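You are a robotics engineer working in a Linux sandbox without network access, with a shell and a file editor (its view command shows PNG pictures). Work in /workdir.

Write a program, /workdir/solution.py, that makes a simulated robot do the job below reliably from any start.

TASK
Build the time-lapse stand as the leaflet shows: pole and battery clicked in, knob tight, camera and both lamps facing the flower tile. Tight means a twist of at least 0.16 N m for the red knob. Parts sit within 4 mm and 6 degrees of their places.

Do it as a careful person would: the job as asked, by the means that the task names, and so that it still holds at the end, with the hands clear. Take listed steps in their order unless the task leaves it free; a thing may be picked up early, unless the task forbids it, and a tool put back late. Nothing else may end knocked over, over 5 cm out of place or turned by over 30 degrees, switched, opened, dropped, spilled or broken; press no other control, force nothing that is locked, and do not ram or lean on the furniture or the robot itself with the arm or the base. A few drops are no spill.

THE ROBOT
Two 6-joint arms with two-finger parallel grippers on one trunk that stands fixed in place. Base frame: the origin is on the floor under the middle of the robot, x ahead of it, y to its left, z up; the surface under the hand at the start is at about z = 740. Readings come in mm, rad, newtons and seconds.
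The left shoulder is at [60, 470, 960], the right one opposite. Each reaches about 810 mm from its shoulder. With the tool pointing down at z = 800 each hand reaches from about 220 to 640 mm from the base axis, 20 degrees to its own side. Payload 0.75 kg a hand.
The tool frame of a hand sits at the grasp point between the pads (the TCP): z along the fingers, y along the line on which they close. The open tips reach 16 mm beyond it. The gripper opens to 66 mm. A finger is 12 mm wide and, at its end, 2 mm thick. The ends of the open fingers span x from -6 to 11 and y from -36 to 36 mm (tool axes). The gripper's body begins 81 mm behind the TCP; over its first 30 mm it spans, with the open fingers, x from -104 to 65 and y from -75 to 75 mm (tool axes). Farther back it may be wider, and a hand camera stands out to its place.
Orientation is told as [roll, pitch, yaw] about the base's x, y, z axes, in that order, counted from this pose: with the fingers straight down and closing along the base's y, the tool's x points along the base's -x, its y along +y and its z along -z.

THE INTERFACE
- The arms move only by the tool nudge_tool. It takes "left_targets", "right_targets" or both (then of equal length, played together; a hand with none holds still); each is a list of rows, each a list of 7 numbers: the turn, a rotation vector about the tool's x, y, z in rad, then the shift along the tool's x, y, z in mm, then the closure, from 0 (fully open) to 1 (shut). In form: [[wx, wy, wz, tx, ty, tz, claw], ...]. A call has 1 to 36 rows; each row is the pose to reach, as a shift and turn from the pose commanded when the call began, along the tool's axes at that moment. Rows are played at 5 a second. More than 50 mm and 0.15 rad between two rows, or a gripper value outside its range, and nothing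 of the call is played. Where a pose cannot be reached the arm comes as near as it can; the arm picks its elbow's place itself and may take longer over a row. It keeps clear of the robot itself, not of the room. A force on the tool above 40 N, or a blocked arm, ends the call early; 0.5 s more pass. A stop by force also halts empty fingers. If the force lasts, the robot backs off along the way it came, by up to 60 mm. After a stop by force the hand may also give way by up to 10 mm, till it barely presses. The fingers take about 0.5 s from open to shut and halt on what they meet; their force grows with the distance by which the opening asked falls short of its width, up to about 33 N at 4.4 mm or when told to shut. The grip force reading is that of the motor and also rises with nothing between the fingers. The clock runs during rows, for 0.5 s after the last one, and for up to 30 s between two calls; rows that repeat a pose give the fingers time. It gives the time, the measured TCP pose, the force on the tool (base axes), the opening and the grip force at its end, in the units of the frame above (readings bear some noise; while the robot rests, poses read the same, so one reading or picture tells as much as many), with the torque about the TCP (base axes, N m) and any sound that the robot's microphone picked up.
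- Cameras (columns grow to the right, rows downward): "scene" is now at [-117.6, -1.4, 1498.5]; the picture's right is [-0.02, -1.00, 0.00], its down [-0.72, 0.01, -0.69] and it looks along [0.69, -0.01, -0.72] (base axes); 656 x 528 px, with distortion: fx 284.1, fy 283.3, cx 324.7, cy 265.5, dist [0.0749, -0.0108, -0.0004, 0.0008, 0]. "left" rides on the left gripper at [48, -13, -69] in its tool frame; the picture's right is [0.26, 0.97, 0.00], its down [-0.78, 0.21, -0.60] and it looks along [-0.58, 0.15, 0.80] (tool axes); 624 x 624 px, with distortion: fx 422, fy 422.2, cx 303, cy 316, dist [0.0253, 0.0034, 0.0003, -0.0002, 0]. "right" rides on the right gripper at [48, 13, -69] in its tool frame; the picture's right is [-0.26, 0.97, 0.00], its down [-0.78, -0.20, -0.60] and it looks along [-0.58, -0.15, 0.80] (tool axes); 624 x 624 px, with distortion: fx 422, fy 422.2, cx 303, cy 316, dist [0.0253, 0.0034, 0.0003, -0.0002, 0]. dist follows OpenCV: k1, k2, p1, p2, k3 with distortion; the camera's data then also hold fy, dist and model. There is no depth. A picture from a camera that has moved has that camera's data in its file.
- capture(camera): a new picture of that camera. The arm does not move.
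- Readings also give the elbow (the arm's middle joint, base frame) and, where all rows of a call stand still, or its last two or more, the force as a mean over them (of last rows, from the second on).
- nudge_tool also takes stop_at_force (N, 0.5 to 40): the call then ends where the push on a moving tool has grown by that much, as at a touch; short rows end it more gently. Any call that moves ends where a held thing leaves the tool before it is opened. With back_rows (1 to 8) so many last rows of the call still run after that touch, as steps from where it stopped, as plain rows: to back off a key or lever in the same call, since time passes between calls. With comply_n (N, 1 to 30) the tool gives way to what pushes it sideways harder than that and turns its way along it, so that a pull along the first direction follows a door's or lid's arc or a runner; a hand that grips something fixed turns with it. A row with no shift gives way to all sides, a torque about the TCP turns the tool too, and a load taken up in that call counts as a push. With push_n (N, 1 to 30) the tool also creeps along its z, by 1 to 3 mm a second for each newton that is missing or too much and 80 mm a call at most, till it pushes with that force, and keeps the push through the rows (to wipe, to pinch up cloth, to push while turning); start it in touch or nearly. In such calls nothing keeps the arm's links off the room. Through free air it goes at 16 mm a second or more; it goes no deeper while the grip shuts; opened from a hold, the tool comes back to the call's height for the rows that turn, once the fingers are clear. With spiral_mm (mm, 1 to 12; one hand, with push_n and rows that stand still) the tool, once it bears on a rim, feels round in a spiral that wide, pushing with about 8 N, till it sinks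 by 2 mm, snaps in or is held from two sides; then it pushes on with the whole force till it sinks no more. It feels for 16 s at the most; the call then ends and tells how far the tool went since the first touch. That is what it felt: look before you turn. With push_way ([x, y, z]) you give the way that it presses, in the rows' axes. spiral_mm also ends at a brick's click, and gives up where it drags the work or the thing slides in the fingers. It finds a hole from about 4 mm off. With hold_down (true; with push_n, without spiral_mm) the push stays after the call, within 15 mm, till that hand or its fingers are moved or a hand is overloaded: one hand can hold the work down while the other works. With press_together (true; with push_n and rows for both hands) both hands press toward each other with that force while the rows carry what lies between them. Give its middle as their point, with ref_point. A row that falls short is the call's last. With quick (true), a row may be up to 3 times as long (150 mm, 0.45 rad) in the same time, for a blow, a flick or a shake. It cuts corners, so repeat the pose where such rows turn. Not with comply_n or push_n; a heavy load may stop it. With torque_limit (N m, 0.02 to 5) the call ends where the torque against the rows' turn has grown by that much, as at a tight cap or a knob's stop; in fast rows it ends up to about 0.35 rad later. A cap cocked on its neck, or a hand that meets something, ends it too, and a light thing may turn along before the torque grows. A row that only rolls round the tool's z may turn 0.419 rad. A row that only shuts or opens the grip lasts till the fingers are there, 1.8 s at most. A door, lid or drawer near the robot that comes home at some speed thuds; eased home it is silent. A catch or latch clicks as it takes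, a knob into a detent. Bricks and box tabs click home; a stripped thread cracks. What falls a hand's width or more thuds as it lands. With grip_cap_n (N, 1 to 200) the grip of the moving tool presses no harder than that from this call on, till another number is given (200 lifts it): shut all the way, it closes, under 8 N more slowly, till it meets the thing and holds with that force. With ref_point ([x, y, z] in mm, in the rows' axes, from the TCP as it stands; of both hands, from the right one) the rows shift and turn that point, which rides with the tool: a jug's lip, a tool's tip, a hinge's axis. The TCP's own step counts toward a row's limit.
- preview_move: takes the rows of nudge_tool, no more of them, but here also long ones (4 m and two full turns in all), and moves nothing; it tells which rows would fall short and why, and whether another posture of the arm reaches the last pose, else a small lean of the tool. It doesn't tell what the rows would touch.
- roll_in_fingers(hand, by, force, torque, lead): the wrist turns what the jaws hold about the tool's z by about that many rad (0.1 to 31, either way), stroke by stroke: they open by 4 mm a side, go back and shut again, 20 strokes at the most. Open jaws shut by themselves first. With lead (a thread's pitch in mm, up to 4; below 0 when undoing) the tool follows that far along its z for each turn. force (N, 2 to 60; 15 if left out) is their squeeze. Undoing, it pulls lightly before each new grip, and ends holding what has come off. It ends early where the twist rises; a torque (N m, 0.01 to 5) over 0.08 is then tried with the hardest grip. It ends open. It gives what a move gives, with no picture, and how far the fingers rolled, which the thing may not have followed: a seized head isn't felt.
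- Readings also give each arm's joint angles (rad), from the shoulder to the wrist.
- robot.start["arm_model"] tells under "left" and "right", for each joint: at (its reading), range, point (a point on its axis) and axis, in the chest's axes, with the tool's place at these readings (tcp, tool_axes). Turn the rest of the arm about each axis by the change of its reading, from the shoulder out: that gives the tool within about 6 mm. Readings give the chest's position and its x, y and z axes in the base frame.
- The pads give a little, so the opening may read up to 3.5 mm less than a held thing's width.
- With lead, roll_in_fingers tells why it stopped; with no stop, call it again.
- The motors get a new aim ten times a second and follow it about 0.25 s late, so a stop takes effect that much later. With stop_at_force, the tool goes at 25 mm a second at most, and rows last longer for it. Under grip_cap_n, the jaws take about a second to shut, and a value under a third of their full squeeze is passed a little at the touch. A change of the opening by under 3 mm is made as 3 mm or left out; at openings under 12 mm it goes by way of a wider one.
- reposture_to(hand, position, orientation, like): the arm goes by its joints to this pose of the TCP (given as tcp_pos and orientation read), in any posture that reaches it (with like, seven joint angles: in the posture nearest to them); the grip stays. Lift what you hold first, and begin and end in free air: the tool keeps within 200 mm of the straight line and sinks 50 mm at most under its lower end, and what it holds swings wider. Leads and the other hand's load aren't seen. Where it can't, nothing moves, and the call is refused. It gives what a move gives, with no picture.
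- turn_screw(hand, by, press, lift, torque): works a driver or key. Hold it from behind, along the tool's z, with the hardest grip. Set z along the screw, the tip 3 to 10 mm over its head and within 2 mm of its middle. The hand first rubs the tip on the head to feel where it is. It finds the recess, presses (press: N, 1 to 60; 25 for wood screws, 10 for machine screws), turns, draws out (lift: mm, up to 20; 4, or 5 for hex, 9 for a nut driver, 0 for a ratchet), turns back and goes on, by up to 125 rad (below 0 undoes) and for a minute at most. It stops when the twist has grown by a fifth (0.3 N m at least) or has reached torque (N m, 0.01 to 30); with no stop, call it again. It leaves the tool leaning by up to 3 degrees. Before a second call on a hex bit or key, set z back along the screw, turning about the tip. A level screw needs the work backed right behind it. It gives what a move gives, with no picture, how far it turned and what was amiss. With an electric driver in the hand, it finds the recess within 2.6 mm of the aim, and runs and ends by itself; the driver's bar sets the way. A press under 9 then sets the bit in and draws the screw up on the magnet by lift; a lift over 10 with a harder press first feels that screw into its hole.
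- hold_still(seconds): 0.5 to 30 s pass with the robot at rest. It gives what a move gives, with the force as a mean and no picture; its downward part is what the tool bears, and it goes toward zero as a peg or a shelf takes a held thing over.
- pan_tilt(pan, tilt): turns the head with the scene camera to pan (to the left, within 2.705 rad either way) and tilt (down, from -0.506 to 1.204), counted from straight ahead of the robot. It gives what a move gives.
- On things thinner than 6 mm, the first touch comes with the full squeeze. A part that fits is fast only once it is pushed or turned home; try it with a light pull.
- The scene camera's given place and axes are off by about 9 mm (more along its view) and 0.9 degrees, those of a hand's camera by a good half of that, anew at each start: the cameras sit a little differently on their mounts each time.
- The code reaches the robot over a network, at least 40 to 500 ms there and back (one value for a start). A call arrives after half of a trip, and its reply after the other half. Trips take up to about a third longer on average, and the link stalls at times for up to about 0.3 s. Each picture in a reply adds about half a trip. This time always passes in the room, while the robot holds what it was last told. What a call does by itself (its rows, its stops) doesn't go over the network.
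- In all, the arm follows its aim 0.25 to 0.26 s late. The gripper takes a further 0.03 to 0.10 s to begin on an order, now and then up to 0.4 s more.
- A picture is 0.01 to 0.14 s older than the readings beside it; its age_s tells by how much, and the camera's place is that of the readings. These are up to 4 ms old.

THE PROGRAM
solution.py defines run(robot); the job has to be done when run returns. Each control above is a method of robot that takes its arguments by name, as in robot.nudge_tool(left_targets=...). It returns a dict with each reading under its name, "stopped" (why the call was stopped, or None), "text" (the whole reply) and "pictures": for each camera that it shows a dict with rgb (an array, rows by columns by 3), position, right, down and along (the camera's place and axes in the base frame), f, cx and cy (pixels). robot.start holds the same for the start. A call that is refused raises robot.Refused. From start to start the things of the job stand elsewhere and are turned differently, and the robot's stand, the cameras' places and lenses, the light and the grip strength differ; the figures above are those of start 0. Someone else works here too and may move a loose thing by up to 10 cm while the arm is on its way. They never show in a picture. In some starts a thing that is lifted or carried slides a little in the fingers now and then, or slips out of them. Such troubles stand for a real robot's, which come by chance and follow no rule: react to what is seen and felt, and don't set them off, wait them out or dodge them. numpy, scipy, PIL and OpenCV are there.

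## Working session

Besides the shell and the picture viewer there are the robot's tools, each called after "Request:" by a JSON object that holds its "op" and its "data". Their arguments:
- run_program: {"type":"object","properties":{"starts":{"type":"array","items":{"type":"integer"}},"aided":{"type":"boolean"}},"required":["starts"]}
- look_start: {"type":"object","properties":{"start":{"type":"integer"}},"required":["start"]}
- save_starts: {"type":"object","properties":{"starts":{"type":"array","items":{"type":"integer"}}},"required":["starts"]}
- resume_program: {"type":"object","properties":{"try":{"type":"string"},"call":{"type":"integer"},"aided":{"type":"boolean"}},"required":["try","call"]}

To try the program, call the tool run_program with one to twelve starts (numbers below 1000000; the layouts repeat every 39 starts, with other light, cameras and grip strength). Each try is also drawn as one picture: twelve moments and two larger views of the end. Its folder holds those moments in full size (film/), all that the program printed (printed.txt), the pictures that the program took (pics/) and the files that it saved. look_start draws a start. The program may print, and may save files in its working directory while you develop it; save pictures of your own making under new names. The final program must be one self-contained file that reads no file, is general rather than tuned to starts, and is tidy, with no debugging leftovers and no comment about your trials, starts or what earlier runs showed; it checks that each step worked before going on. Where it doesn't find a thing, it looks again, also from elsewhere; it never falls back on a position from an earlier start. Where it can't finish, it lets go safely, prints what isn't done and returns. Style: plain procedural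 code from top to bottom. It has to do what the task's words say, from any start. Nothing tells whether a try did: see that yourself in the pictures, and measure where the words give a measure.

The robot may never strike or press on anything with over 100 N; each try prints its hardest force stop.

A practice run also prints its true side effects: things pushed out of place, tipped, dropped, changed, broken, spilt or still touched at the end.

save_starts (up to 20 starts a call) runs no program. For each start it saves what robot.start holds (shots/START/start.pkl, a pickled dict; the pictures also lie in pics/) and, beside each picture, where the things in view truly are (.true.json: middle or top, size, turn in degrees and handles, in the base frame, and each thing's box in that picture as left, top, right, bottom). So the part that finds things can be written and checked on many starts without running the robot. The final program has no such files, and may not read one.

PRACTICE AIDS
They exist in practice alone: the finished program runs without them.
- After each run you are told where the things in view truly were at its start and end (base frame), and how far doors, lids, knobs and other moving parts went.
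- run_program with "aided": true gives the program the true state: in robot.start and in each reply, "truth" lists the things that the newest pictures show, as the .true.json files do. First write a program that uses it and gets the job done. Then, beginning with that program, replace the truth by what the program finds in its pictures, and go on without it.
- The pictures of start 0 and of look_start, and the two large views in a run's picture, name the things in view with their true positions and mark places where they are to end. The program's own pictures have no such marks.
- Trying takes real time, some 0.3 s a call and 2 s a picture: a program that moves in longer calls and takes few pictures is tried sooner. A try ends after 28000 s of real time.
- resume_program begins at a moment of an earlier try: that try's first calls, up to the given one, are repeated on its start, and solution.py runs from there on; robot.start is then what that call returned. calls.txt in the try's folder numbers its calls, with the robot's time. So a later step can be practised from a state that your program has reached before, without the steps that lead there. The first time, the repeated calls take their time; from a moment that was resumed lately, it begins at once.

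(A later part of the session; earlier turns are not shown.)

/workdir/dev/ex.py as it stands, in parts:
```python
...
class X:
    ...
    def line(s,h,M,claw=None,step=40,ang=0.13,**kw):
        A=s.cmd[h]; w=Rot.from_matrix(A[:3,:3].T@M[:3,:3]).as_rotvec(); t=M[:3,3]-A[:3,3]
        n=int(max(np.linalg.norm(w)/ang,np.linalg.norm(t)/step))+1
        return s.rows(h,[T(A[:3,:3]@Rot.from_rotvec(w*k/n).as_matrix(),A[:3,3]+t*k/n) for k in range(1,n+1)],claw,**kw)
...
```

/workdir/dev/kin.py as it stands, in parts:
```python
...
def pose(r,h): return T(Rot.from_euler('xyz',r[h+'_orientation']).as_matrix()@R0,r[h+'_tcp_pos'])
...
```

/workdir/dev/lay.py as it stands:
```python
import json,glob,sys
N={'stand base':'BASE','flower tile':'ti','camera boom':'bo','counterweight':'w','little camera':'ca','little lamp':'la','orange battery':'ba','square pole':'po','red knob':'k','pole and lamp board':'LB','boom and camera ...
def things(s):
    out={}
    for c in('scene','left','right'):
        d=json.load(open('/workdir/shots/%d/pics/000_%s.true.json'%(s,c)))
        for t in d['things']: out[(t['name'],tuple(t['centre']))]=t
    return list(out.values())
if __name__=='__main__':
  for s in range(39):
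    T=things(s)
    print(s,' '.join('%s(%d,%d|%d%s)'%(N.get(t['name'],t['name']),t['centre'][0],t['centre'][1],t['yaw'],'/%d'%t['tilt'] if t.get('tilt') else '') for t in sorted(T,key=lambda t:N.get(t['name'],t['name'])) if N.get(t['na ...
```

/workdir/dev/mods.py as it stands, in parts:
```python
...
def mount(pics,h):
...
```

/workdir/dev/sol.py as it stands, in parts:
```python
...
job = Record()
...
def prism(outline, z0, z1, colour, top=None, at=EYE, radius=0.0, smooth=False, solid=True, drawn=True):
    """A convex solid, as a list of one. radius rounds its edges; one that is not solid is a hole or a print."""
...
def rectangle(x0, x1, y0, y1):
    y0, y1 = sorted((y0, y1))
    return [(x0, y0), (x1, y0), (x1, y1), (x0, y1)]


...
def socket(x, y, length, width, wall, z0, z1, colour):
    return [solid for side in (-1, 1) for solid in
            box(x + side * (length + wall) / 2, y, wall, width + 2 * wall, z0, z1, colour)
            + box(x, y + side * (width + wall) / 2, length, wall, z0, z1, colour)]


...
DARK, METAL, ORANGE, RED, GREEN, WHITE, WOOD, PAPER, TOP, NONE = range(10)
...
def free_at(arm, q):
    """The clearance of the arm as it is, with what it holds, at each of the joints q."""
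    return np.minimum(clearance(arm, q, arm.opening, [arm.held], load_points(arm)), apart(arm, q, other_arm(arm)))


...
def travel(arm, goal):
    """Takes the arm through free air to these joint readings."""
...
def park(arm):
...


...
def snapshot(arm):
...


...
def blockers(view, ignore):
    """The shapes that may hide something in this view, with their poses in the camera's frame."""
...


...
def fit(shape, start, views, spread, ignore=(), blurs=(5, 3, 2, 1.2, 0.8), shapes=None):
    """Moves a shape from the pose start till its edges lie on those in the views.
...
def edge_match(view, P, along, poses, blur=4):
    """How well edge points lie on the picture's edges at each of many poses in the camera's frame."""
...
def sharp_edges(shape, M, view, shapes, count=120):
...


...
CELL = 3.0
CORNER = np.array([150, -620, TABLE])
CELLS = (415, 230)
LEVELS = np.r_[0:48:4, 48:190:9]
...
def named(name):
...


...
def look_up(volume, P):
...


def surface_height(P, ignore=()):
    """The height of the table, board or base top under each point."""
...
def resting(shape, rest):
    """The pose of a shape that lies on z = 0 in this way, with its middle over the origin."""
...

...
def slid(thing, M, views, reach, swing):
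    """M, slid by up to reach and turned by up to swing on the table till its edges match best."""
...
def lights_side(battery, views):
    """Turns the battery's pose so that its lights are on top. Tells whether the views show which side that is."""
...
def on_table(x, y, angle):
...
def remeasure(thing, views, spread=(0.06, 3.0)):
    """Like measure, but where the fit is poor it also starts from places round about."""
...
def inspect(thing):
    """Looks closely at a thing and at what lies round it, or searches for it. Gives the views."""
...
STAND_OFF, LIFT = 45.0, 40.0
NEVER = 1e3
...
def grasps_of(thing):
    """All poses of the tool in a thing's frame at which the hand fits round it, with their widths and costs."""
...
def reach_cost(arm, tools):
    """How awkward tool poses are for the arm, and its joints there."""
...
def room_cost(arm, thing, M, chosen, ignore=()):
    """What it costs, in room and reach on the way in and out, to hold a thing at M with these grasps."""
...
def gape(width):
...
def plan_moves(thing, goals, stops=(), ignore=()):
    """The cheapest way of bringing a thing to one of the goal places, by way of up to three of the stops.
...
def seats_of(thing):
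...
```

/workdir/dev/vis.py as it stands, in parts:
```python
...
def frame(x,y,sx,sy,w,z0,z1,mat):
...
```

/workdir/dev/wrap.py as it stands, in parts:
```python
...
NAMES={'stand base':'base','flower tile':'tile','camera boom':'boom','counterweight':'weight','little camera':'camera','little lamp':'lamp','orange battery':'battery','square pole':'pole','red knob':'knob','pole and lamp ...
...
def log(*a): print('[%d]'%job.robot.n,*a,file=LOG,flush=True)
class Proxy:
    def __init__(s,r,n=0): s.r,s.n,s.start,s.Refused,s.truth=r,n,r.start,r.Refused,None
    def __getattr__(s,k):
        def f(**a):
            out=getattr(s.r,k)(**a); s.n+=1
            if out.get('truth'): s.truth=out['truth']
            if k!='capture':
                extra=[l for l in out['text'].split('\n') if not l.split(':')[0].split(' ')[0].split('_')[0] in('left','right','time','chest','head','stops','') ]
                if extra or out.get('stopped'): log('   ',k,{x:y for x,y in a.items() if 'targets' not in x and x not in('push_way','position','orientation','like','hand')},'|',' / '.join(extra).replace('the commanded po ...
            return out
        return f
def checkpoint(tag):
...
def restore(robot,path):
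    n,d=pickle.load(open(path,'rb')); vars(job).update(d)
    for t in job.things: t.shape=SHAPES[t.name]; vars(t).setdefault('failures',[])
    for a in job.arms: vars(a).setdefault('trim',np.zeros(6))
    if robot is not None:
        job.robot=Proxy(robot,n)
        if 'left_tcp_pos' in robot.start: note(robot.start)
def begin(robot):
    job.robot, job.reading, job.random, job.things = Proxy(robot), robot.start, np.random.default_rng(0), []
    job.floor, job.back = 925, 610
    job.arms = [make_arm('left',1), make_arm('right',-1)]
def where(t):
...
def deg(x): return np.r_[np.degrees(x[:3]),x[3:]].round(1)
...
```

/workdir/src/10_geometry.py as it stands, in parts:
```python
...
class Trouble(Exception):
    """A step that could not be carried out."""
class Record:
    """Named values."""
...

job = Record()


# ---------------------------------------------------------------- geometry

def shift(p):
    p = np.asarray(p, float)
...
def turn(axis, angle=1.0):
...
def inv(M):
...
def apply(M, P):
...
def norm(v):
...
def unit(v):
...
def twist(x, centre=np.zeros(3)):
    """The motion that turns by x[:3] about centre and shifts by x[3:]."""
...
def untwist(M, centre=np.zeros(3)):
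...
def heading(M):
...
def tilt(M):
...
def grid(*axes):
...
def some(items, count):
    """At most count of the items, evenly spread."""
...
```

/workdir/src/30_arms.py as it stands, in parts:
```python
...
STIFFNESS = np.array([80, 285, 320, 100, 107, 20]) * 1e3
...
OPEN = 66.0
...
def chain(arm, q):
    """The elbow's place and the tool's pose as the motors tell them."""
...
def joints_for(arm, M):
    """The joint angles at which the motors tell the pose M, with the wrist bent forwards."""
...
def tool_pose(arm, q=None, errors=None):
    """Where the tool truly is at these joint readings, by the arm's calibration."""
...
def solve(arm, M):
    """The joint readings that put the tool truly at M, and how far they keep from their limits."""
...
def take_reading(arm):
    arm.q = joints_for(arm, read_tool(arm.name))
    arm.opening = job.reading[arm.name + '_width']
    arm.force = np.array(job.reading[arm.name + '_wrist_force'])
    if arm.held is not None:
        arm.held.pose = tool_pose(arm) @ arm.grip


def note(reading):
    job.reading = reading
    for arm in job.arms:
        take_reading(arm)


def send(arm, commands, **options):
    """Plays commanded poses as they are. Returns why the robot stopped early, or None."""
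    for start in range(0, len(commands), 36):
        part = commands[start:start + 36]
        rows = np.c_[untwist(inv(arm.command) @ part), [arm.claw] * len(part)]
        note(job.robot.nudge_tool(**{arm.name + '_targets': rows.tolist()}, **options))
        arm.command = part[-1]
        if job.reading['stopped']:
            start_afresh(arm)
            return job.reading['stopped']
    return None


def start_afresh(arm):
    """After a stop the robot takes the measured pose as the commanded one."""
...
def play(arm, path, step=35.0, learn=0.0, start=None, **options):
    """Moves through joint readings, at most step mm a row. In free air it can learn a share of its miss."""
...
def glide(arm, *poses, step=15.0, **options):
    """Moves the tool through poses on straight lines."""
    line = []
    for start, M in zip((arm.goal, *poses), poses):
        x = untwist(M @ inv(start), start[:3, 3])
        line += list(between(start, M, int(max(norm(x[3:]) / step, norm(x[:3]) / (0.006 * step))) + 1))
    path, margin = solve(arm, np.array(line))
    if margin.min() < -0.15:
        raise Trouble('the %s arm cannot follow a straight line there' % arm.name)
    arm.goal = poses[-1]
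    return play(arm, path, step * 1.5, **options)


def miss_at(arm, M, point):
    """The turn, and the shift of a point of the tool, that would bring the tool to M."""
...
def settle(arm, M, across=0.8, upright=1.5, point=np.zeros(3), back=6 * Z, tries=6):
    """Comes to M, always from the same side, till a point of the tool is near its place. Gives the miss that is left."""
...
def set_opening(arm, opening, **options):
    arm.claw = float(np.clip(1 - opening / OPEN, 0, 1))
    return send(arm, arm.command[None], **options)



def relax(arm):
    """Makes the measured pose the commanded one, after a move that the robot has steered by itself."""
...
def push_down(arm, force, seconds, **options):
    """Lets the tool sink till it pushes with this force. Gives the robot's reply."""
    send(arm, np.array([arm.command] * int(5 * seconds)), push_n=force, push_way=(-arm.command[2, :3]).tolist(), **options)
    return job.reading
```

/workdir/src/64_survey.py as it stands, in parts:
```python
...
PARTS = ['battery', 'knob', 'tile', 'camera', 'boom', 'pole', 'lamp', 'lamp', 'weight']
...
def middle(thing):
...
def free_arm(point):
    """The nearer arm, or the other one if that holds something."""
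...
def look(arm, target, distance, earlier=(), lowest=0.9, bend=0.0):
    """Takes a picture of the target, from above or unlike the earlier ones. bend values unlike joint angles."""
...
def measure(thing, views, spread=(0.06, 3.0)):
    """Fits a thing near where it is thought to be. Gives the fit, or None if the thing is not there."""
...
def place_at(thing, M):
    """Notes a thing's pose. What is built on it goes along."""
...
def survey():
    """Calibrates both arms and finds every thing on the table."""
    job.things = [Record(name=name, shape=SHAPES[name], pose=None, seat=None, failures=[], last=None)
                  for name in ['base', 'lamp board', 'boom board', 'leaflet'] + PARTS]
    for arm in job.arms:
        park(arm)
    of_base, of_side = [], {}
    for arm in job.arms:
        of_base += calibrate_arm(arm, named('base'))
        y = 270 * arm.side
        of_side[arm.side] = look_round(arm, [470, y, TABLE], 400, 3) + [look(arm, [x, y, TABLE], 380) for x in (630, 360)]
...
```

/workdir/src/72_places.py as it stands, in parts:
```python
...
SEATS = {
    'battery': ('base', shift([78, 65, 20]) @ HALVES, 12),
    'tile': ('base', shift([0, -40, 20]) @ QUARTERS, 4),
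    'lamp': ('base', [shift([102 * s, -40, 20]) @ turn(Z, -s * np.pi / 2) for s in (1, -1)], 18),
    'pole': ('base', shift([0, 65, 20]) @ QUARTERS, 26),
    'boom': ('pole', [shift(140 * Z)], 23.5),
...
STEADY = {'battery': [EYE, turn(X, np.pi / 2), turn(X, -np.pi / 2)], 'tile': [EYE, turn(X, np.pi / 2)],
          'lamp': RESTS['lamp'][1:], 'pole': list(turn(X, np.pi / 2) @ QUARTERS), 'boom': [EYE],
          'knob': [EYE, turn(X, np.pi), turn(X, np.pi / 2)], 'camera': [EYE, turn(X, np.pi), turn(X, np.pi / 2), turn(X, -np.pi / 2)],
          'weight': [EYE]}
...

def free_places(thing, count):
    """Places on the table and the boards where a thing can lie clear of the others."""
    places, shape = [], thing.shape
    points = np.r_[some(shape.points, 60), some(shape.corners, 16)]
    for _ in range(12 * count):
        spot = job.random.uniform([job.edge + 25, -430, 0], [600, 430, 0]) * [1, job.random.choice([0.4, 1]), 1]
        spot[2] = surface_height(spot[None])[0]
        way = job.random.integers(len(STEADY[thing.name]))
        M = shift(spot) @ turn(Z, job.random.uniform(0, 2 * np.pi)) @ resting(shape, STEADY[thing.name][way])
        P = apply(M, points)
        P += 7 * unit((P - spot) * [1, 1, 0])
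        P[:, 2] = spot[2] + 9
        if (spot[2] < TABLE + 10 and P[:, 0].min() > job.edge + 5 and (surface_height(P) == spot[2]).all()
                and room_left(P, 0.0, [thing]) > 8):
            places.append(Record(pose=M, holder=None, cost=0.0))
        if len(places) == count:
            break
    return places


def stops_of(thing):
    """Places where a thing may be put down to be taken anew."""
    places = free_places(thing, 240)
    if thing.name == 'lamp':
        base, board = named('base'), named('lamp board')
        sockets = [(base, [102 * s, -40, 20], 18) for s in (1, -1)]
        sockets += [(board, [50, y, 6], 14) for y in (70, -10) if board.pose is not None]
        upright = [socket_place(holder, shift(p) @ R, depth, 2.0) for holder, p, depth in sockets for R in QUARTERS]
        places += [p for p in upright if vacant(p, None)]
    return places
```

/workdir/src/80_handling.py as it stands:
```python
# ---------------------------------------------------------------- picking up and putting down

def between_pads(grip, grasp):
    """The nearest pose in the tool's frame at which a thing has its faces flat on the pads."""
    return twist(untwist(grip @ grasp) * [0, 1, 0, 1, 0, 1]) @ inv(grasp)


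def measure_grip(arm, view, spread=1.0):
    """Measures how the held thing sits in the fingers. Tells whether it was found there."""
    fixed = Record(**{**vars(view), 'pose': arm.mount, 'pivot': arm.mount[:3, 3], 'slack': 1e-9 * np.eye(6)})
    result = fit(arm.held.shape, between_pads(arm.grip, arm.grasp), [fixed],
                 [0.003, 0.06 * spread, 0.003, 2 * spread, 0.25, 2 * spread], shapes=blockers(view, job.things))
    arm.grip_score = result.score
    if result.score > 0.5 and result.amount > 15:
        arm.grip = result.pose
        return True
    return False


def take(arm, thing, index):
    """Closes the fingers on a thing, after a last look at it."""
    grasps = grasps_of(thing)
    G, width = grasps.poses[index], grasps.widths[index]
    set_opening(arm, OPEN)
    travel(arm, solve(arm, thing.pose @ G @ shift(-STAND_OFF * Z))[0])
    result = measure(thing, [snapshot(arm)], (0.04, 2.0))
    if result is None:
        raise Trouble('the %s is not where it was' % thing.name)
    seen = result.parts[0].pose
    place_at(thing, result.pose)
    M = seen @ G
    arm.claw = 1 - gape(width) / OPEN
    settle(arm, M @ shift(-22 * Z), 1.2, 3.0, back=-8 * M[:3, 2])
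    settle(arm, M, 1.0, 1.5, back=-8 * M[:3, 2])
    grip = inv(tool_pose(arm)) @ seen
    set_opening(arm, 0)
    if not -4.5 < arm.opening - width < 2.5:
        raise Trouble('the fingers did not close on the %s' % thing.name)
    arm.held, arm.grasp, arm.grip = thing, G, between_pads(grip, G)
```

```bash
cd /workdir; cat > dev/goals.py <<'E'
import sys,time,os; sys.path.insert(0,'/workdir/dev'); os.chdir('/tmp')
from wrap import *
import lay
restore(None,'/workdir/runs/015_start0/ck_survey.pkl')
for a in job.arms: a.errors=np.zeros(18)
def world(s):
    for t in job.things: t.pose=None; t.seat=None
    for t in lay.things(s):
        n=NAMES.get(t['name'])
        if n in('base','lamp board','boom board','leaflet'): named(n).pose=on_table(*t['centre'][:2],np.radians(t['yaw']))
def goal_cost(t,p):
    g=grasps_of(t); out=[]
    for arm in job.arms:
        c=reach_cost(arm,p.pose@g.poses)[0]+g.costs+np.where((p.pose@g.poses)[:,2,2]<-0.2,0,NEVER); i=np.argsort(c)[:200]; i=i[c[i]<NEVER]
        if len(i): c=c[i]+room_cost(arm,t,p.pose,i); out.append((c.min(),180-np.degrees(tilt(p.pose@g.poses[i[c.argmin()]]))))
    return min(out,default=(NEVER,0))
def costs():
    o=[]
    for t in job.things[4:]: t.pose=None; t.seat=None
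    for name in['battery','tile','lamp','lamp','pole','boom','knob','camera','weight']:
        t=next(t for t in job.things if t.name==name and t.seat is None)
        S=seats_of(t)[:1] if name in('lamp','weight','knob','pole','tile','battery','camera') else seats_of(t)
        c=goal_cost(t,S[0]); t.pose=S[0].pose; t.seat=S[0].holder; o.append(c)
    return o
if __name__=='__main__':
  for s in range(39):
    world(s); b=named('base'); o=costs(); k=named('knob').pose[:2,3]
    print('%2d (%d,%d|%d) knobD %d  '%(s,*b.pose[:2,3],np.degrees(heading(b.pose)),min(norm(k-a.shoulder[:2]) for a in job.arms)),' '.join('%4.1f/%2d'%(min(c,99),t) for c,t in o))
E
python dev/goals.py
```

```text
 0 (415,-11|-89) knobD 622    1.2/22  1.8/ 7  0.9/ 0  1.0/ 7  1.3/45  1.7/67  1.0/37  2.6/59  3.9/45
 1 (563,-59|-88) knobD 702    2.5/45  3.1/30  1.1/30  1.6/59  2.5/67  2.5/67  2.0/52  2.6/59 99.0/59
 2 (569,42|-88) knobD 714   99.0/ 0  3.5/52  1.8/45  1.1/30  4.0/75  3.9/67  2.3/52  2.7/67 99.0/59
 3 (445,58|-87) knobD 607    2.4/52  1.6/ 7  1.0/30  0.9/ 0  1.1/37  1.4/45  0.9/37  2.6/59  3.0/45
 4 (502,-65|-95) knobD 645    1.5/37  2.2/15  1.0/ 7  1.3/37  1.7/52  1.8/67  1.1/45  2.6/59 99.0/52
 5 (473,-13|176) knobD 566    0.8/ 0  3.0/30  1.0/30  2.4/44  0.8/22  1.1/30  0.8/30  2.6/59  0.7/15
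 6 (492,27|-89) knobD 665    2.7/45  2.6/22  1.0/30  1.0/15  2.0/59  2.0/67  1.4/45  2.6/59 99.0/52
 7 (453,-27|-4) knobD 587    1.9/45  2.0/15  1.6/33  1.0/ 7  0.9/30  1.3/45  0.8/30  2.6/59  0.8/22
 8 (541,-85|0) knobD 658   99.0/ 0  2.5/22  2.0/52  1.0/ 7  1.9/59  2.2/67  1.3/45  2.6/59  1.3/45
 9 (528,129|-179) knobD 620    1.1/22  1.8/ 7  0.9/ 0  1.6/37  1.2/45  1.7/67  1.0/37  2.5/59  1.6/45
10 (464,85|158) knobD 585    0.8/ 0  1.8/ 7  0.9/ 0  1.4/37  0.8/22  1.3/37  0.9/30  2.7/59  0.8/30
11 (443,-82|7) knobD 587    1.9/45  1.4/ 0  1.3/30  0.9/ 0  1.0/37  1.3/37  0.8/30  2.3/ 7  0.8/30
12 (526,-55|-19) knobD 673   99.0/ 0  2.3/15  1.8/33  1.1/30  1.5/52  1.8/67  1.5/52  2.7/59  1.5/45
13 (592,24|4) knobD 650   99.0/ 0 99.0/ 0 99.0/ 0  1.5/45  1.6/52  2.3/67  1.2/45 99.0/74  1.0/37
14 (475,-12|-92) knobD 661    1.6/45  2.5/22  1.0/ 7  1.0/30  2.0/59  2.3/67  1.3/45  2.6/59 99.0/52
15 (523,-55|-89) knobD 671    2.0/37  2.6/22  1.0/30  1.2/37  1.9/59  2.0/67  1.6/52  2.6/59 99.0/67
16 (411,-62|-88) knobD 584    0.9/ 7  1.4/ 0  0.9/ 0  1.0/15  0.9/30  1.2/37  0.8/30  2.1/ 0  2.2/30
17 (481,-67|172) knobD 533    0.7/ 0  2.9/30  1.1/30  2.2/44  0.6/15  0.9/15  0.7/22  3.3/67  0.6/ 7
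18 (457,56|-94) knobD 623    1.9/45  1.7/ 7  1.1/30  0.9/ 0  1.2/45  1.4/45  1.0/37  2.6/15  3.3/45
19 (408,10|-88) knobD 616    1.3/22  1.8/ 7  1.0/ 7  0.9/ 0  1.1/37  1.7/67  1.0/37  2.5/59  3.8/45
20 (503,37|-89) knobD 667    3.4/45  2.6/22  1.0/30  1.0/15  2.0/59  2.0/67  1.4/45  2.6/59 99.0/52
21 (423,45|-89) knobD 603    1.5/37  1.6/ 7  1.0/15  0.9/ 0  1.1/37  1.4/45  0.9/37  2.5/ 7  2.8/45
22 (485,-90|173) knobD 522    0.7/ 0  2.7/22  1.0/29  2.0/38  0.6/14  0.9/14  0.6/14  3.2/29  0.5/ 7
23 (444,34|-91) knobD 626    1.6/45  1.8/ 7  1.0/15  0.9/ 0  1.3/45  1.6/45  1.1/37  2.6/59  3.8/45
24 (430,-19|-92) knobD 624    1.1/22  1.9/ 7  0.9/ 0  1.0/ 7  1.3/45  1.7/67  1.1/37  2.6/59  4.2/45
25 (522,-59|-84) knobD 672    2.0/37  2.4/15  1.0/30  1.1/30  1.7/59  1.8/67  1.6/45  2.6/59 99.0/52
26 (482,59|-2) knobD 547    1.3/37  3.3/45  2.6/50  1.0/30  0.6/15  1.1/22  0.7/22  2.7/59  0.7/15
27 (473,-55|-89) knobD 633    1.4/37  1.9/ 7  0.9/ 0  1.0/30  1.4/45  1.7/67  1.1/45  2.6/59  4.1/45
28 (459,46|-92) knobD 630    2.0/45  1.9/ 7  1.1/30  0.9/ 0  1.3/45  1.6/45  1.1/45  2.6/59  3.9/45
29 (535,-23|179) knobD 608    1.1/22  4.3/45  1.2/29  6.9/50  1.0/37  1.5/52  0.9/37  3.3/67  0.8/29
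30 (458,95|-89) knobD 595    2.5/45  1.4/ 0  1.0/30  0.9/ 0  0.9/37  1.2/37  0.9/30  2.2/ 7  2.3/45
31 (510,-7|-89) knobD 693    2.4/45  3.2/45  1.0/30  1.0/30  2.9/67  2.9/67  1.8/52  2.6/59 99.0/74
32 (506,2|-89) knobD 692    2.5/45  3.2/45  1.0/30  1.0/30  3.1/67  3.1/67  1.8/52  2.7/59 99.0/74
33 (459,-60|94) knobD 525    1.0/22  2.7/22  1.3/37  1.0/30  0.6/15  0.9/15  0.6/15  3.3/30  0.5/ 7
34 (561,-72|-9) knobD 689   99.0/ 0  3.1/30  2.4/44  1.0/30  2.4/67  2.5/67  1.7/52  2.6/59  1.7/59
35 (556,-13|175) knobD 627    1.2/22  4.2/45  1.1/29 99.0/ 0  1.4/45  1.6/59  1.1/37  4.7/75  0.9/29
36 (483,-37|-175) knobD 565    0.7/ 0  3.2/45  1.0/29  2.4/50  0.7/22  1.3/37  0.8/30  2.6/59  0.7/22
37 (492,-45|-172) knobD 569    0.7/ 0  3.3/45  1.0/30  2.5/50  0.7/22  1.4/45  0.8/30  2.6/59  0.7/22
38 (473,95|-89) knobD 607    3.3/45  1.5/ 0  1.1/30  0.9/ 0  1.0/37  1.3/45  0.9/37  2.3/ 7  2.6/45
```

```bash
cd /workdir; tail -1 runs/039*/log.txt | cut -c250-900; python - <<'E'
p='/workdir/src/30_arms.py'; s=open(p).read()
s=s.replace('''    if arm.held is not None:
        arm.held.pose = tool_pose(arm) @ arm.grip


def note(reading):
    job.reading = reading
''','''    if arm.held is not None:
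        arm.held.pose = tool_pose(arm) @ arm.grip
        if arm.opening < 5:
            arm.held.last, arm.held.pose, arm.held = arm.held.pose[:3, 3], None, None


def note(reading):
    job.reading = reading
    job.sounds += ' '.join(line for line in reading['text'].splitlines() if line.startswith('heard'))
''')
s=s.replace('''    arm.goal = poses[-1]
    return play(arm, path, step * 1.5, **options)
''','''    arm.goal = poses[-1]
    if play(arm, path, step * 1.5, **options):
        raise Trouble('the %s arm was stopped: %s' % (arm.name, job.reading['stopped']))
''')
s=s.replace('''    return send(arm, arm.command[None], **options)



def relax''','''    return send(arm, arm.command[None], **options)


def relax''')
s=s.replace('''    if job.reading['stopped']:
        start_afresh(arm)


def push_down''','''    if job.reading['stopped']:
        start_afresh(arm)
    arm.goal = tool_pose(arm)
    play(arm, [arm.aim])


def push_down''')
s=s.replace('''    """Lets the tool sink till it pushes with this force. Gives the robot's reply."""
    send(arm, np.array([arm.command] * int(5 * seconds)), push_n=force, push_way=(-arm.command[2, :3]).tolist(), **options)
    return job.reading
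''','''    """Lets the tool sink till it pushes lightly, with this force."""
    send(arm, np.array([arm.command] * int(5 * seconds)), push_n=force, push_way=(-arm.command[2, :3]).tolist(),
         **options)


def bent_by(arm, q, force):
    """The joint angles to aim at so that the tool, held up at q, presses straight down with this force."""
    levers = (chain(arm, q + 1e-5 * np.eye(6))[1][:, 2, 3] - chain(arm, q)[1][2, 3]) / 1e-5
    return q - force * levers / STIFFNESS

''')
open(p,'w').write(s)

p='/workdir/src/72_places.py'; s=open(p).read()
a=s.index('def free_places'); b=s.index('def stops_of')
s=s[:a]+'''def floor_plan(solids):
    """For each cell of the table, its distance from these solids, each given with its pose, and from the edge."""
    image = np.ones(CELLS, np.uint8)
    image[:, :int((job.edge - CORNER[0]) / CELL)] = 0
    for solid, M in solids:
        cells = (apply(M, solid.rings.reshape(-1, 3)) - CORNER)[:, :2] / CELL
        cv2.fillConvexPoly(image, cv2.convexHull(cells.round().astype(np.int32)), 0)
    return np.repeat(CELL * cv2.distanceTransform(image, cv2.DIST_L2, 3)[None], len(LEVELS), 0)


def solids_of(things, plates=True):
    return [(solid, t.pose) for t in things if t.pose is not None
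            for solid in t.shape.solids[int(not plates and 'board' in t.name):]]


def free_places(thing, count, avoid=()):
    """Places on the table and the boards where a thing can lie clear of the others and of the solids to avoid."""
    gaps = floor_plan(solids_of([t for t in job.things if t is not thing and t.seat is None], False) + list(avoid))
    places, shape = [], thing.shape
    points = np.r_[some(shape.points, 60), some(shape.corners, 16)]
    for _ in range(20 * count):
        spot = job.random.uniform([job.edge + 25, -480, 0], [600, 480, 0]) * [1, job.random.choice([0.4, 1]), 1]
        spot[2] = surface_height(spot[None])[0]
        way = job.random.integers(len(STEADY[thing.name]))
        M = shift(spot) @ turn(Z, job.random.uniform(0, 2 * np.pi)) @ resting(shape, STEADY[thing.name][way])
        P = apply(M, points)
        gap = look_up(gaps, P).min()
        if gap > 9 and (surface_height(P + 6 * unit((P - spot) * [1, 1, 0])) == spot[2]).all():
            places.append(Record(pose=M, holder=None, cost=20 / gap))
        if len(places) == count:
            break
    return places


'''+s[b:]
open(p,'w').write(s)

p='/workdir/src/80_handling.py'; s=open(p).read()
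s='''

# ---------------------------------------------------------------- picking up and putting down

def between_pads(grip, grasp):
    """The nearest pose in the tool's frame at which a thing has its faces flat on the pads."""
    return twist(untwist(grip @ grasp) * [0, 1, 0, 1, 0, 1]) @ inv(grasp)


def measure_grip(arm, view):
    """Measures how the held thing sits in the fingers, where it may have slid. Tells whether it was found there."""
    shape, shapes, start = arm.held.shape, blockers(view, job.things), between_pads(arm.grip, arm.grasp)
    fixed = Record(**{**vars(view), 'pose': arm.mount, 'pivot': arm.mount[:3, 3], 'slack': 1e-9 * np.eye(6)})

    def refine(M):
        return fit(shape, M, [fixed], [0.003, 0.06, 0.003, 2, 0.25, 2], shapes=shapes)

    best = refine(start)
    P, along = sharp_edges(shape, inv(arm.mount) @ start, view, shapes)
    if best.score < 0.8 and len(P):
        steps = np.arange(-15, 15.1, 1.5)
        slips = twist(grid([0], np.arange(-0.42, 0.43, 0.035), [0], steps, [0], steps)) @ start
        match = edge_match(view, P, along, inv(arm.mount) @ slips)
        for result in map(refine, slips[np.argsort(-match)[[0, 3, 12]]]):
            best = result if result.score > best.score + 0.04 else best
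    trace('grip', arm.held.name, round(best.score, 2), int(best.amount), untwist(best.pose @ inv(arm.grip)))
    if best.score > 0.5 and best.amount > 15:
        arm.grip = best.pose
        return True
    return False


def close_on(arm, thing, index):
    """Closes the fingers on a thing, after a last look at it. Gives its pose in the tool's frame."""
    grasps = grasps_of(thing)
    G, width = grasps.poses[index], grasps.widths[index]
    travel(arm, solve(arm, thing.pose @ G @ shift(-STAND_OFF * Z))[0])
    result = remeasure(thing, [snapshot(arm)], (0.04, 2.0))
    if result is None:
        raise Trouble('the %s is not where it was' % thing.name)
    seen = result.parts[0].pose
    trace('seen', thing.name, round(result.score, 2), int(result.amount), untwist(seen @ inv(thing.pose), middle(thing)))
    place_at(thing, result.pose)
    M = seen @ G
    arm.claw = 1 - gape(width) / OPEN
    settle(arm, M @ shift(-22 * Z), 1.2, 3.0, back=-8 * M[:3, 2])
    miss = settle(arm, M, 1.2, 1.5, back=-8 * M[:3, 2], tries=3)
    grip = inv(tool_pose(arm)) @ seen
    set_opening(arm, 0)
    trace('closed', arm.name, width, arm.opening, miss)
    if not -4.5 < arm.opening - width < 2.5:
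        raise Trouble('the fingers did not close on the %s' % thing.name)
    return between_pads(grip, G)


def holding(arm):
    if arm.held is None:
        raise Trouble('a part slipped out of the %s hand' % arm.name)
    return arm.held


def take(arm, thing, index):
    arm.grip = close_on(arm, thing, index)
    arm.held, arm.grasp, thing.seat = thing, grasps_of(thing).poses[index], None
    glide(arm, shift(LIFT * Z) @ arm.goal, step=6.0)
    holding(arm)
    measure_grip(arm, snapshot(arm))


def let_go(arm):
    """Opens the fingers and draws the hand back."""
    thing, arm.held = arm.held, None
    set_opening(arm, gape(arm.opening + 1))
    glide(arm, arm.goal @ shift(-STAND_OFF * Z), step=8.0)
    set_opening(arm, OPEN)
    return thing


def tool_for(arm, M):
    """The tool's pose that brings the held thing to M."""
    return M @ inv(arm.grip)


def put_down(arm, place):
    travel(arm, solve(arm, tool_for(arm, shift(30 * Z) @ place.pose))[0])
    holding(arm)
    measure_grip(arm, snapshot(arm))
    settle(arm, tool_for(arm, shift(7 * Z) @ place.pose), 3.0, 3.0, tries=2)
    push_down(arm, 2, 1.2)
    relax(arm)
    thing = holding(arm)
    trace('put down', thing.name, untwist(thing.pose @ inv(place.pose), middle(thing)))
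    let_go(arm)
    thing.pose = shift((middle(thing) - apply(place.pose, thing.shape.middle)) * [1, 1, 0]) @ place.pose


def sight_holder(holder, view):
    """The pose of what is to hold a part, as this view shows it; or None."""
    root = holder
    while root.seat is not None:
        root = root.seat
    result = remeasure(root, [view])
    if result is not None and result.score > 0.75:
        place_at(root, result.pose)
    if holder is not root:
        result = remeasure(holder, [view], (0.01, 1.5))
    trace('holder', holder.name, result and (round(result.score, 2), int(result.amount), untwist(result.parts[0].pose @ inv(holder.pose), middle(holder))))
    return result and result.parts[0].pose


def hover(arm, rim):
    """Brings the held thing to rest just over the pose at which it meets the rim of its place."""
    high, middling, low = tool_for(arm, shift([16 * Z, 9 * Z, 5 * Z]) @ rim)
    for _ in range(6):
        glide(arm, high, middling, learn=0.6)
        glide(arm, low, learn=0.5)
        miss = miss_at(arm, low, arm.grip[:3, 3])
        if norm(miss[3:5]) < 1.2:
            break
    trace('hover', _, miss)


def insert(arm, place):
    """Slides the held thing into its place. It is still held afterwards."""
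    holder, raised_by = place.holder, shift(place.depth * Z)
    for attempt in range(6):
        above = tool_for(arm, shift(25 * Z) @ holder.pose @ raised_by @ place.local)
        if norm(above[:3, 3] - arm.goal[:3, 3]) < 70 and attempt:
            glide(arm, shift(20 * Z) @ arm.goal, above, step=8.0)
        else:
            travel(arm, solve(arm, above)[0])
        thing, view = holding(arm), snapshot(arm)
        if not measure_grip(arm, view) and attempt % 2:
            raise Trouble('the %s is not seen in the fingers' % thing.name)
        seen = sight_holder(holder, view)
        if seen is None:
            glide(arm, shift(30 * Z) @ arm.goal)
            park(arm)
            inspect(named('base') if 'board' not in holder.name else holder)
            continue
        rim = seen @ raised_by @ place.local
        hover(arm, rim)
        for options in ({}, {'spiral_mm': 3}, {}):
            push_down(arm, 2, 0.4 if options else 1.5 + place.depth / 16, **options)
            sunk = rim[2, 3] - holding(arm).pose[2, 3]
            trace('sunk', options, round(sunk, 1), untwist(inv(rim) @ thing.pose), arm.force)
            if sunk > 3 + min(place.depth / 2, 5):
                relax(arm)
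                return
        relax(arm)
    raise Trouble('the %s would not go into its place' % thing.name)


def clicked():
    return 'snap' in job.sounds or 'click' in job.sounds


def press(arm, forces):
    """Presses straight down with each of the forces in turn, till something clicks, and eases off again."""
    q = arm.q
    for force in forces:
        aim = bent_by(arm, q, force)
        stopped = play(arm, [aim, aim], 5.0)
        trace('press', force, arm.force, job.reading[arm.name + '_moment'], untwist(tool_pose(arm) @ inv(tool_pose(arm, q)), arm.goal[:3, 3]), 1e3 * (joints_for(arm, arm.command) - arm.q), 1e3 * arm.q)
        if stopped or clicked():
            break
    arm.goal = tool_pose(arm)
    play(arm, [arm.q], 10.0)


def sits_in(thing, place, views):
    """Whether these views show the thing in its place. If so, it is noted as built on what holds it."""
    for view in views:
        holder = sight_holder(place.holder, view)
        was, thing.pose = thing.pose, place.holder.pose @ place.local
        result, thing.pose = measure(thing, [view], (0.04, 2.0)), was
        if holder is not None and result is not None:
            miss = untwist(inv(holder @ place.local) @ result.parts[0].pose)
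            trace('sits', thing.name, round(result.score, 2), int(result.amount), miss)
            if norm(miss[3:]) < 2.5 and norm(miss[:3 - (thing.name in ('weight', 'knob'))]) < 0.06:
                thing.seat, thing.pose = place.holder, place.holder.pose @ place.local
                return True
    return False


def make_move(thing, move):
    """Takes a thing and puts it down or in. Tells whether it is then seen to sit in a socket."""
    arm, place = move.arm, move.place
    take(arm, thing, move.grasp)
    if place.holder is None:
        put_down(arm, place)
        return False
    job.sounds = ''
    insert(arm, place)
    press(arm, range(6, 45, 6) if thing.name in ('battery', 'pole') else [4])
    thing.clicked = clicked()
    let_go(arm)
    return sits_in(thing, place, [snapshot(arm)])


def drop_off(arm):
    """After a failure: puts down what the hand holds, or opens it, and brings it into free air."""
    start_afresh(arm)
    relax(arm)
    if arm.held is None:
        if free_at(arm, arm.q[None])[0] < 15:
            let_go(arm)
        return
    thing = arm.held
    if free_at(arm, arm.q[None])[0] < 15:
        glide(arm, shift(LIFT * Z) @ arm.goal, step=6.0)
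    places = free_places(holding(arm), 600)
    tools = np.array([p.pose for p in places]) @ arm.grasp
    costs = reach_cost(arm, tools)[0] + norm(tools[:, :3, 3] - arm.goal[:3, 3]) / 200 + NEVER * (tools[:, 2, 2] > -0.35)
    index = norm(grasps_of(thing).poses - arm.grasp).sum(1).argmin(keepdims=True)
    best = min(np.argsort(costs)[:25], key=lambda i: costs[i] + places[i].cost + room_cost(arm, thing, places[i].pose, index)[0])
    put_down(arm, places[best])
'''
open(p,'w').write(s)
p='/workdir/src/10_geometry.py'; s=open(p).read()
s=s.replace('''job = Record()
''','''job = Record()


def trace(*values):
    job.robot.trace(*values)
''')
open(p,'w').write(s)
E
cat > src/90_steps.py <<'E'


# ---------------------------------------------------------------- the leaflet's steps

def loose_parts():
    return [t for t in job.things if t.name in PARTS and t.pose is not None and not t.done]


def aside(thing, avoid):
    """The cost and the moves of putting a thing down somewhere clear of these solids."""
    return plan_moves(thing, free_places(thing, 120, avoid))


def next_move(thing, stops):
    """The next thing to move, and how: the thing itself, or a part that is in its way."""
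    goals = seats_of(thing)
    cost, moves = plan_moves(thing, goals, stops)
    best = (cost, thing, moves)
    trace('plan', thing, cost, moves)
    if cost > 7 + 3.5 * len(moves):
        margin = [(prism(rectangle(-65, 65, -65, 65), 0, 1, NONE)[0], shift(p)) for p in (middle(thing), goals[0].pose[:3, 3])]
        for other in loose_parts():
            distance = min(norm(middle(other) - M[:3, 3]) for _, M in margin)
            if other is not thing and distance < 110 + norm(other.shape.half):
                clearing, moves = aside(other, margin)
                cost = clearing + min(plan_moves(thing, goals, stops, [other])[0], 60 + distance / 5)
                trace('  or move', other, cost, moves)
                best = min(best, (cost, other, moves), key=lambda option: option[0])
    if best[0] >= NEVER:
        raise Trouble('no hand can bring the %s to its place' % thing.name)
    return best[1], best[2][0]


def recover():
    for arm in job.arms:
        for _ in range(3):
            try:
                drop_off(arm)
                break
            except Trouble as trouble:
                trace('TROUBLE in recover', trouble)


def build_in(thing):
    """Brings a part to its place, in as many moves as that takes."""
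    stops = None
    for _ in range(16):
        moved = move = None
        try:
            views = inspect(thing)
            if thing.name == 'battery':
                for _ in range(3):
                    if lights_side(thing, views):
                        break
                    views += [look(free_arm(middle(thing)), middle(thing), 200, views, 0.6)]
                trace('lights', _, thing)
            stops = stops_of(thing)
            moved, move = next_move(thing, stops)
            if moved is not thing:
                inspect(moved)
            if make_move(moved, move) and any(np.allclose(move.place.local, local) for local in SEATS[thing.name][1]):
                thing.done = True
                return
        except Trouble as trouble:
            trace('TROUBLE', trouble)
            if move is not None:
                moved.failures.append((move.arm, move.grasp))
            recover()
    raise Trouble('the %s is not in its place' % thing.name)
E
python - <<'E'
p='/workdir/dev/wrap.py'; s=open(p).read()
s=s.replace('''    def __getattr__(s,k):''','''    def trace(s,*values):
        out=[]; thing=None
        for v in values:
            if isinstance(v,Record) and hasattr(v,'shape'): thing=v; v=where(v)
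            elif isinstance(v,list) and v and isinstance(v[0],Record): v=show(v,thing)
            elif isinstance(v,float): v=round(v,2)
            out.append(fmt(v))
        log(*out)
    def __getattr__(s,k):''')
s=s.replace("vars(t).setdefault('failures',[])","vars(t).setdefault('failures',[]); vars(t).setdefault('done',False); vars(t).setdefault('last',np.array([470.,0,740]))")
s=s.replace("    if robot is not None:\n","    job.sounds=''\n    if robot is not None:\n")
s=s.replace("    job.floor, job.back = 925, 610\n","    job.floor, job.back, job.sounds = 925, 610, ''\n")
s+='''def fmt(v):
    if isinstance(v,tuple): return ' '.join(str(fmt(x)) for x in v)
    if isinstance(v,np.ndarray): return deg(v) if v.shape==(6,) and np.abs(v[:3]).max()<1.6 else v.round(1)
    return v
def show(moves,t):
    g=grasps_of(t); o=[]; M=t.pose
    for m in moves:
        G=g.poses[m.grasp]; a=180-np.degrees(tilt(M@G)); M=m.place.pose; b=180-np.degrees(tilt(M@G))
        o.append('%s w%d z%d %d>%d to %s%s'%(m.arm.name[0],g.widths[m.grasp],G[2,3],a,b,M[:2,3].round(),'S' if m.place.holder else ''))
    return '; '.join(o)
'''
open(p,'w').write(s)
p='/workdir/src/64_survey.py'; s=open(p).read()
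s=s.replace("failures=[], last=None)","failures=[], last=None, done=False)")
open(p,'w').write(s)
E
python dev/build.py
cat > solution.py <<'E'
import sys; sys.path.insert(0,'/workdir/dev')
from wrap import *
def run(robot):
    begin(robot); survey(); checkpoint('survey')
    for t in job.things: log(where(t))
    for i,name in enumerate(['battery','tile','lamp','lamp','pole','boom']):
        t=next(t for t in job.things if t.name==name and not t.done)
        build_in(t)
        if name=='pole': t.pose=seats_of(t)[0].pose
        checkpoint('%d%s'%(i,name))
E
```

```text
ht_moment', 'right_width', 'right_gripper_force', 'right_joint angles', 'right_elbow', "left joints allow a turn about the tool's z of", 'chest position', 'chest axes', 'head pan, tilt', 'stops so far', 'pictures'])
```

Request:
{"op": "run_program", "data": {"starts": [22]}}

```text
start 22: the program crashed; ended at 1803 s after 1011 calls; force stops 0; side effects: none; picture: runs/040_start22/film.png
truly, at the start (base frame, mm): stand base middle [485.0, -90.0, 763.0], turned 173.0 degrees; flower tile middle [392.0, -412.0, 754.0], turned -29.0 degrees; camera boom middle [470.0, -281.0, 765.0], turned -83.0 degrees; counterweight middle [447.0, 80.0, 750.0], turned 32.0 degrees; little camera middle [587.0, -361.0, 765.0], turned -166.0 degrees; little lamp middle [514.0, 200.0, 755.0], turned -66.0 degrees; little lamp middle [446.0, 150.0, 800.0], turned -90.0 degrees; orange battery middle [448.0, 245.0, 764.0], turned -90.0 degrees; square pole middle [528.0, 245.0, 833.0], turned -90.0 degrees; red knob middle [391.0, 88.0, 754.0], turned -119.0 degrees; pole and lamp board middle [458.0, 200.0, 750.0], turned -90.0 degrees; boom and camera board middle [473.0, -333.0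, 748.0], turned -83.0 degrees
truly, at the end (base frame, mm): stand base middle [521.0, -123.0, 763.0], turned 175.0 degrees; camera boom middle [470.0, -284.0, 765.0], turned -84.0 degrees; counterweight middle [447.0, 80.0, 750.0], turned 32.0 degrees; little camera middle [586.0, -364.0, 765.0], turned -166.0 degrees; little lamp middle [313.0, -40.0, 756.0], turned -176.0 degrees; orange battery middle [438.0, -181.0, 779.0], turned 176.0 degrees; square pole middle [528.0, 245.0, 833.0], turned -90.0 degrees; red knob middle [391.0, 88.0, 754.0], turned -119.0 degrees; pole and lamp board middle [458.0, 200.0, 750.0], turned -90.0 degrees; boom and camera board middle [473.0, -336.0, 748.0], turned -84.0 degrees
Traceback (most recent call last):
  File "solution.py", line 8, in run
    build_in(t)
    ~~~~~~~~^^^
  File "/workdir/dev/sol.py", line 1869, in build_in
    raise Trouble('the %s is not in its place' % thing.name)
sol.Trouble: the lamp is not in its place
```

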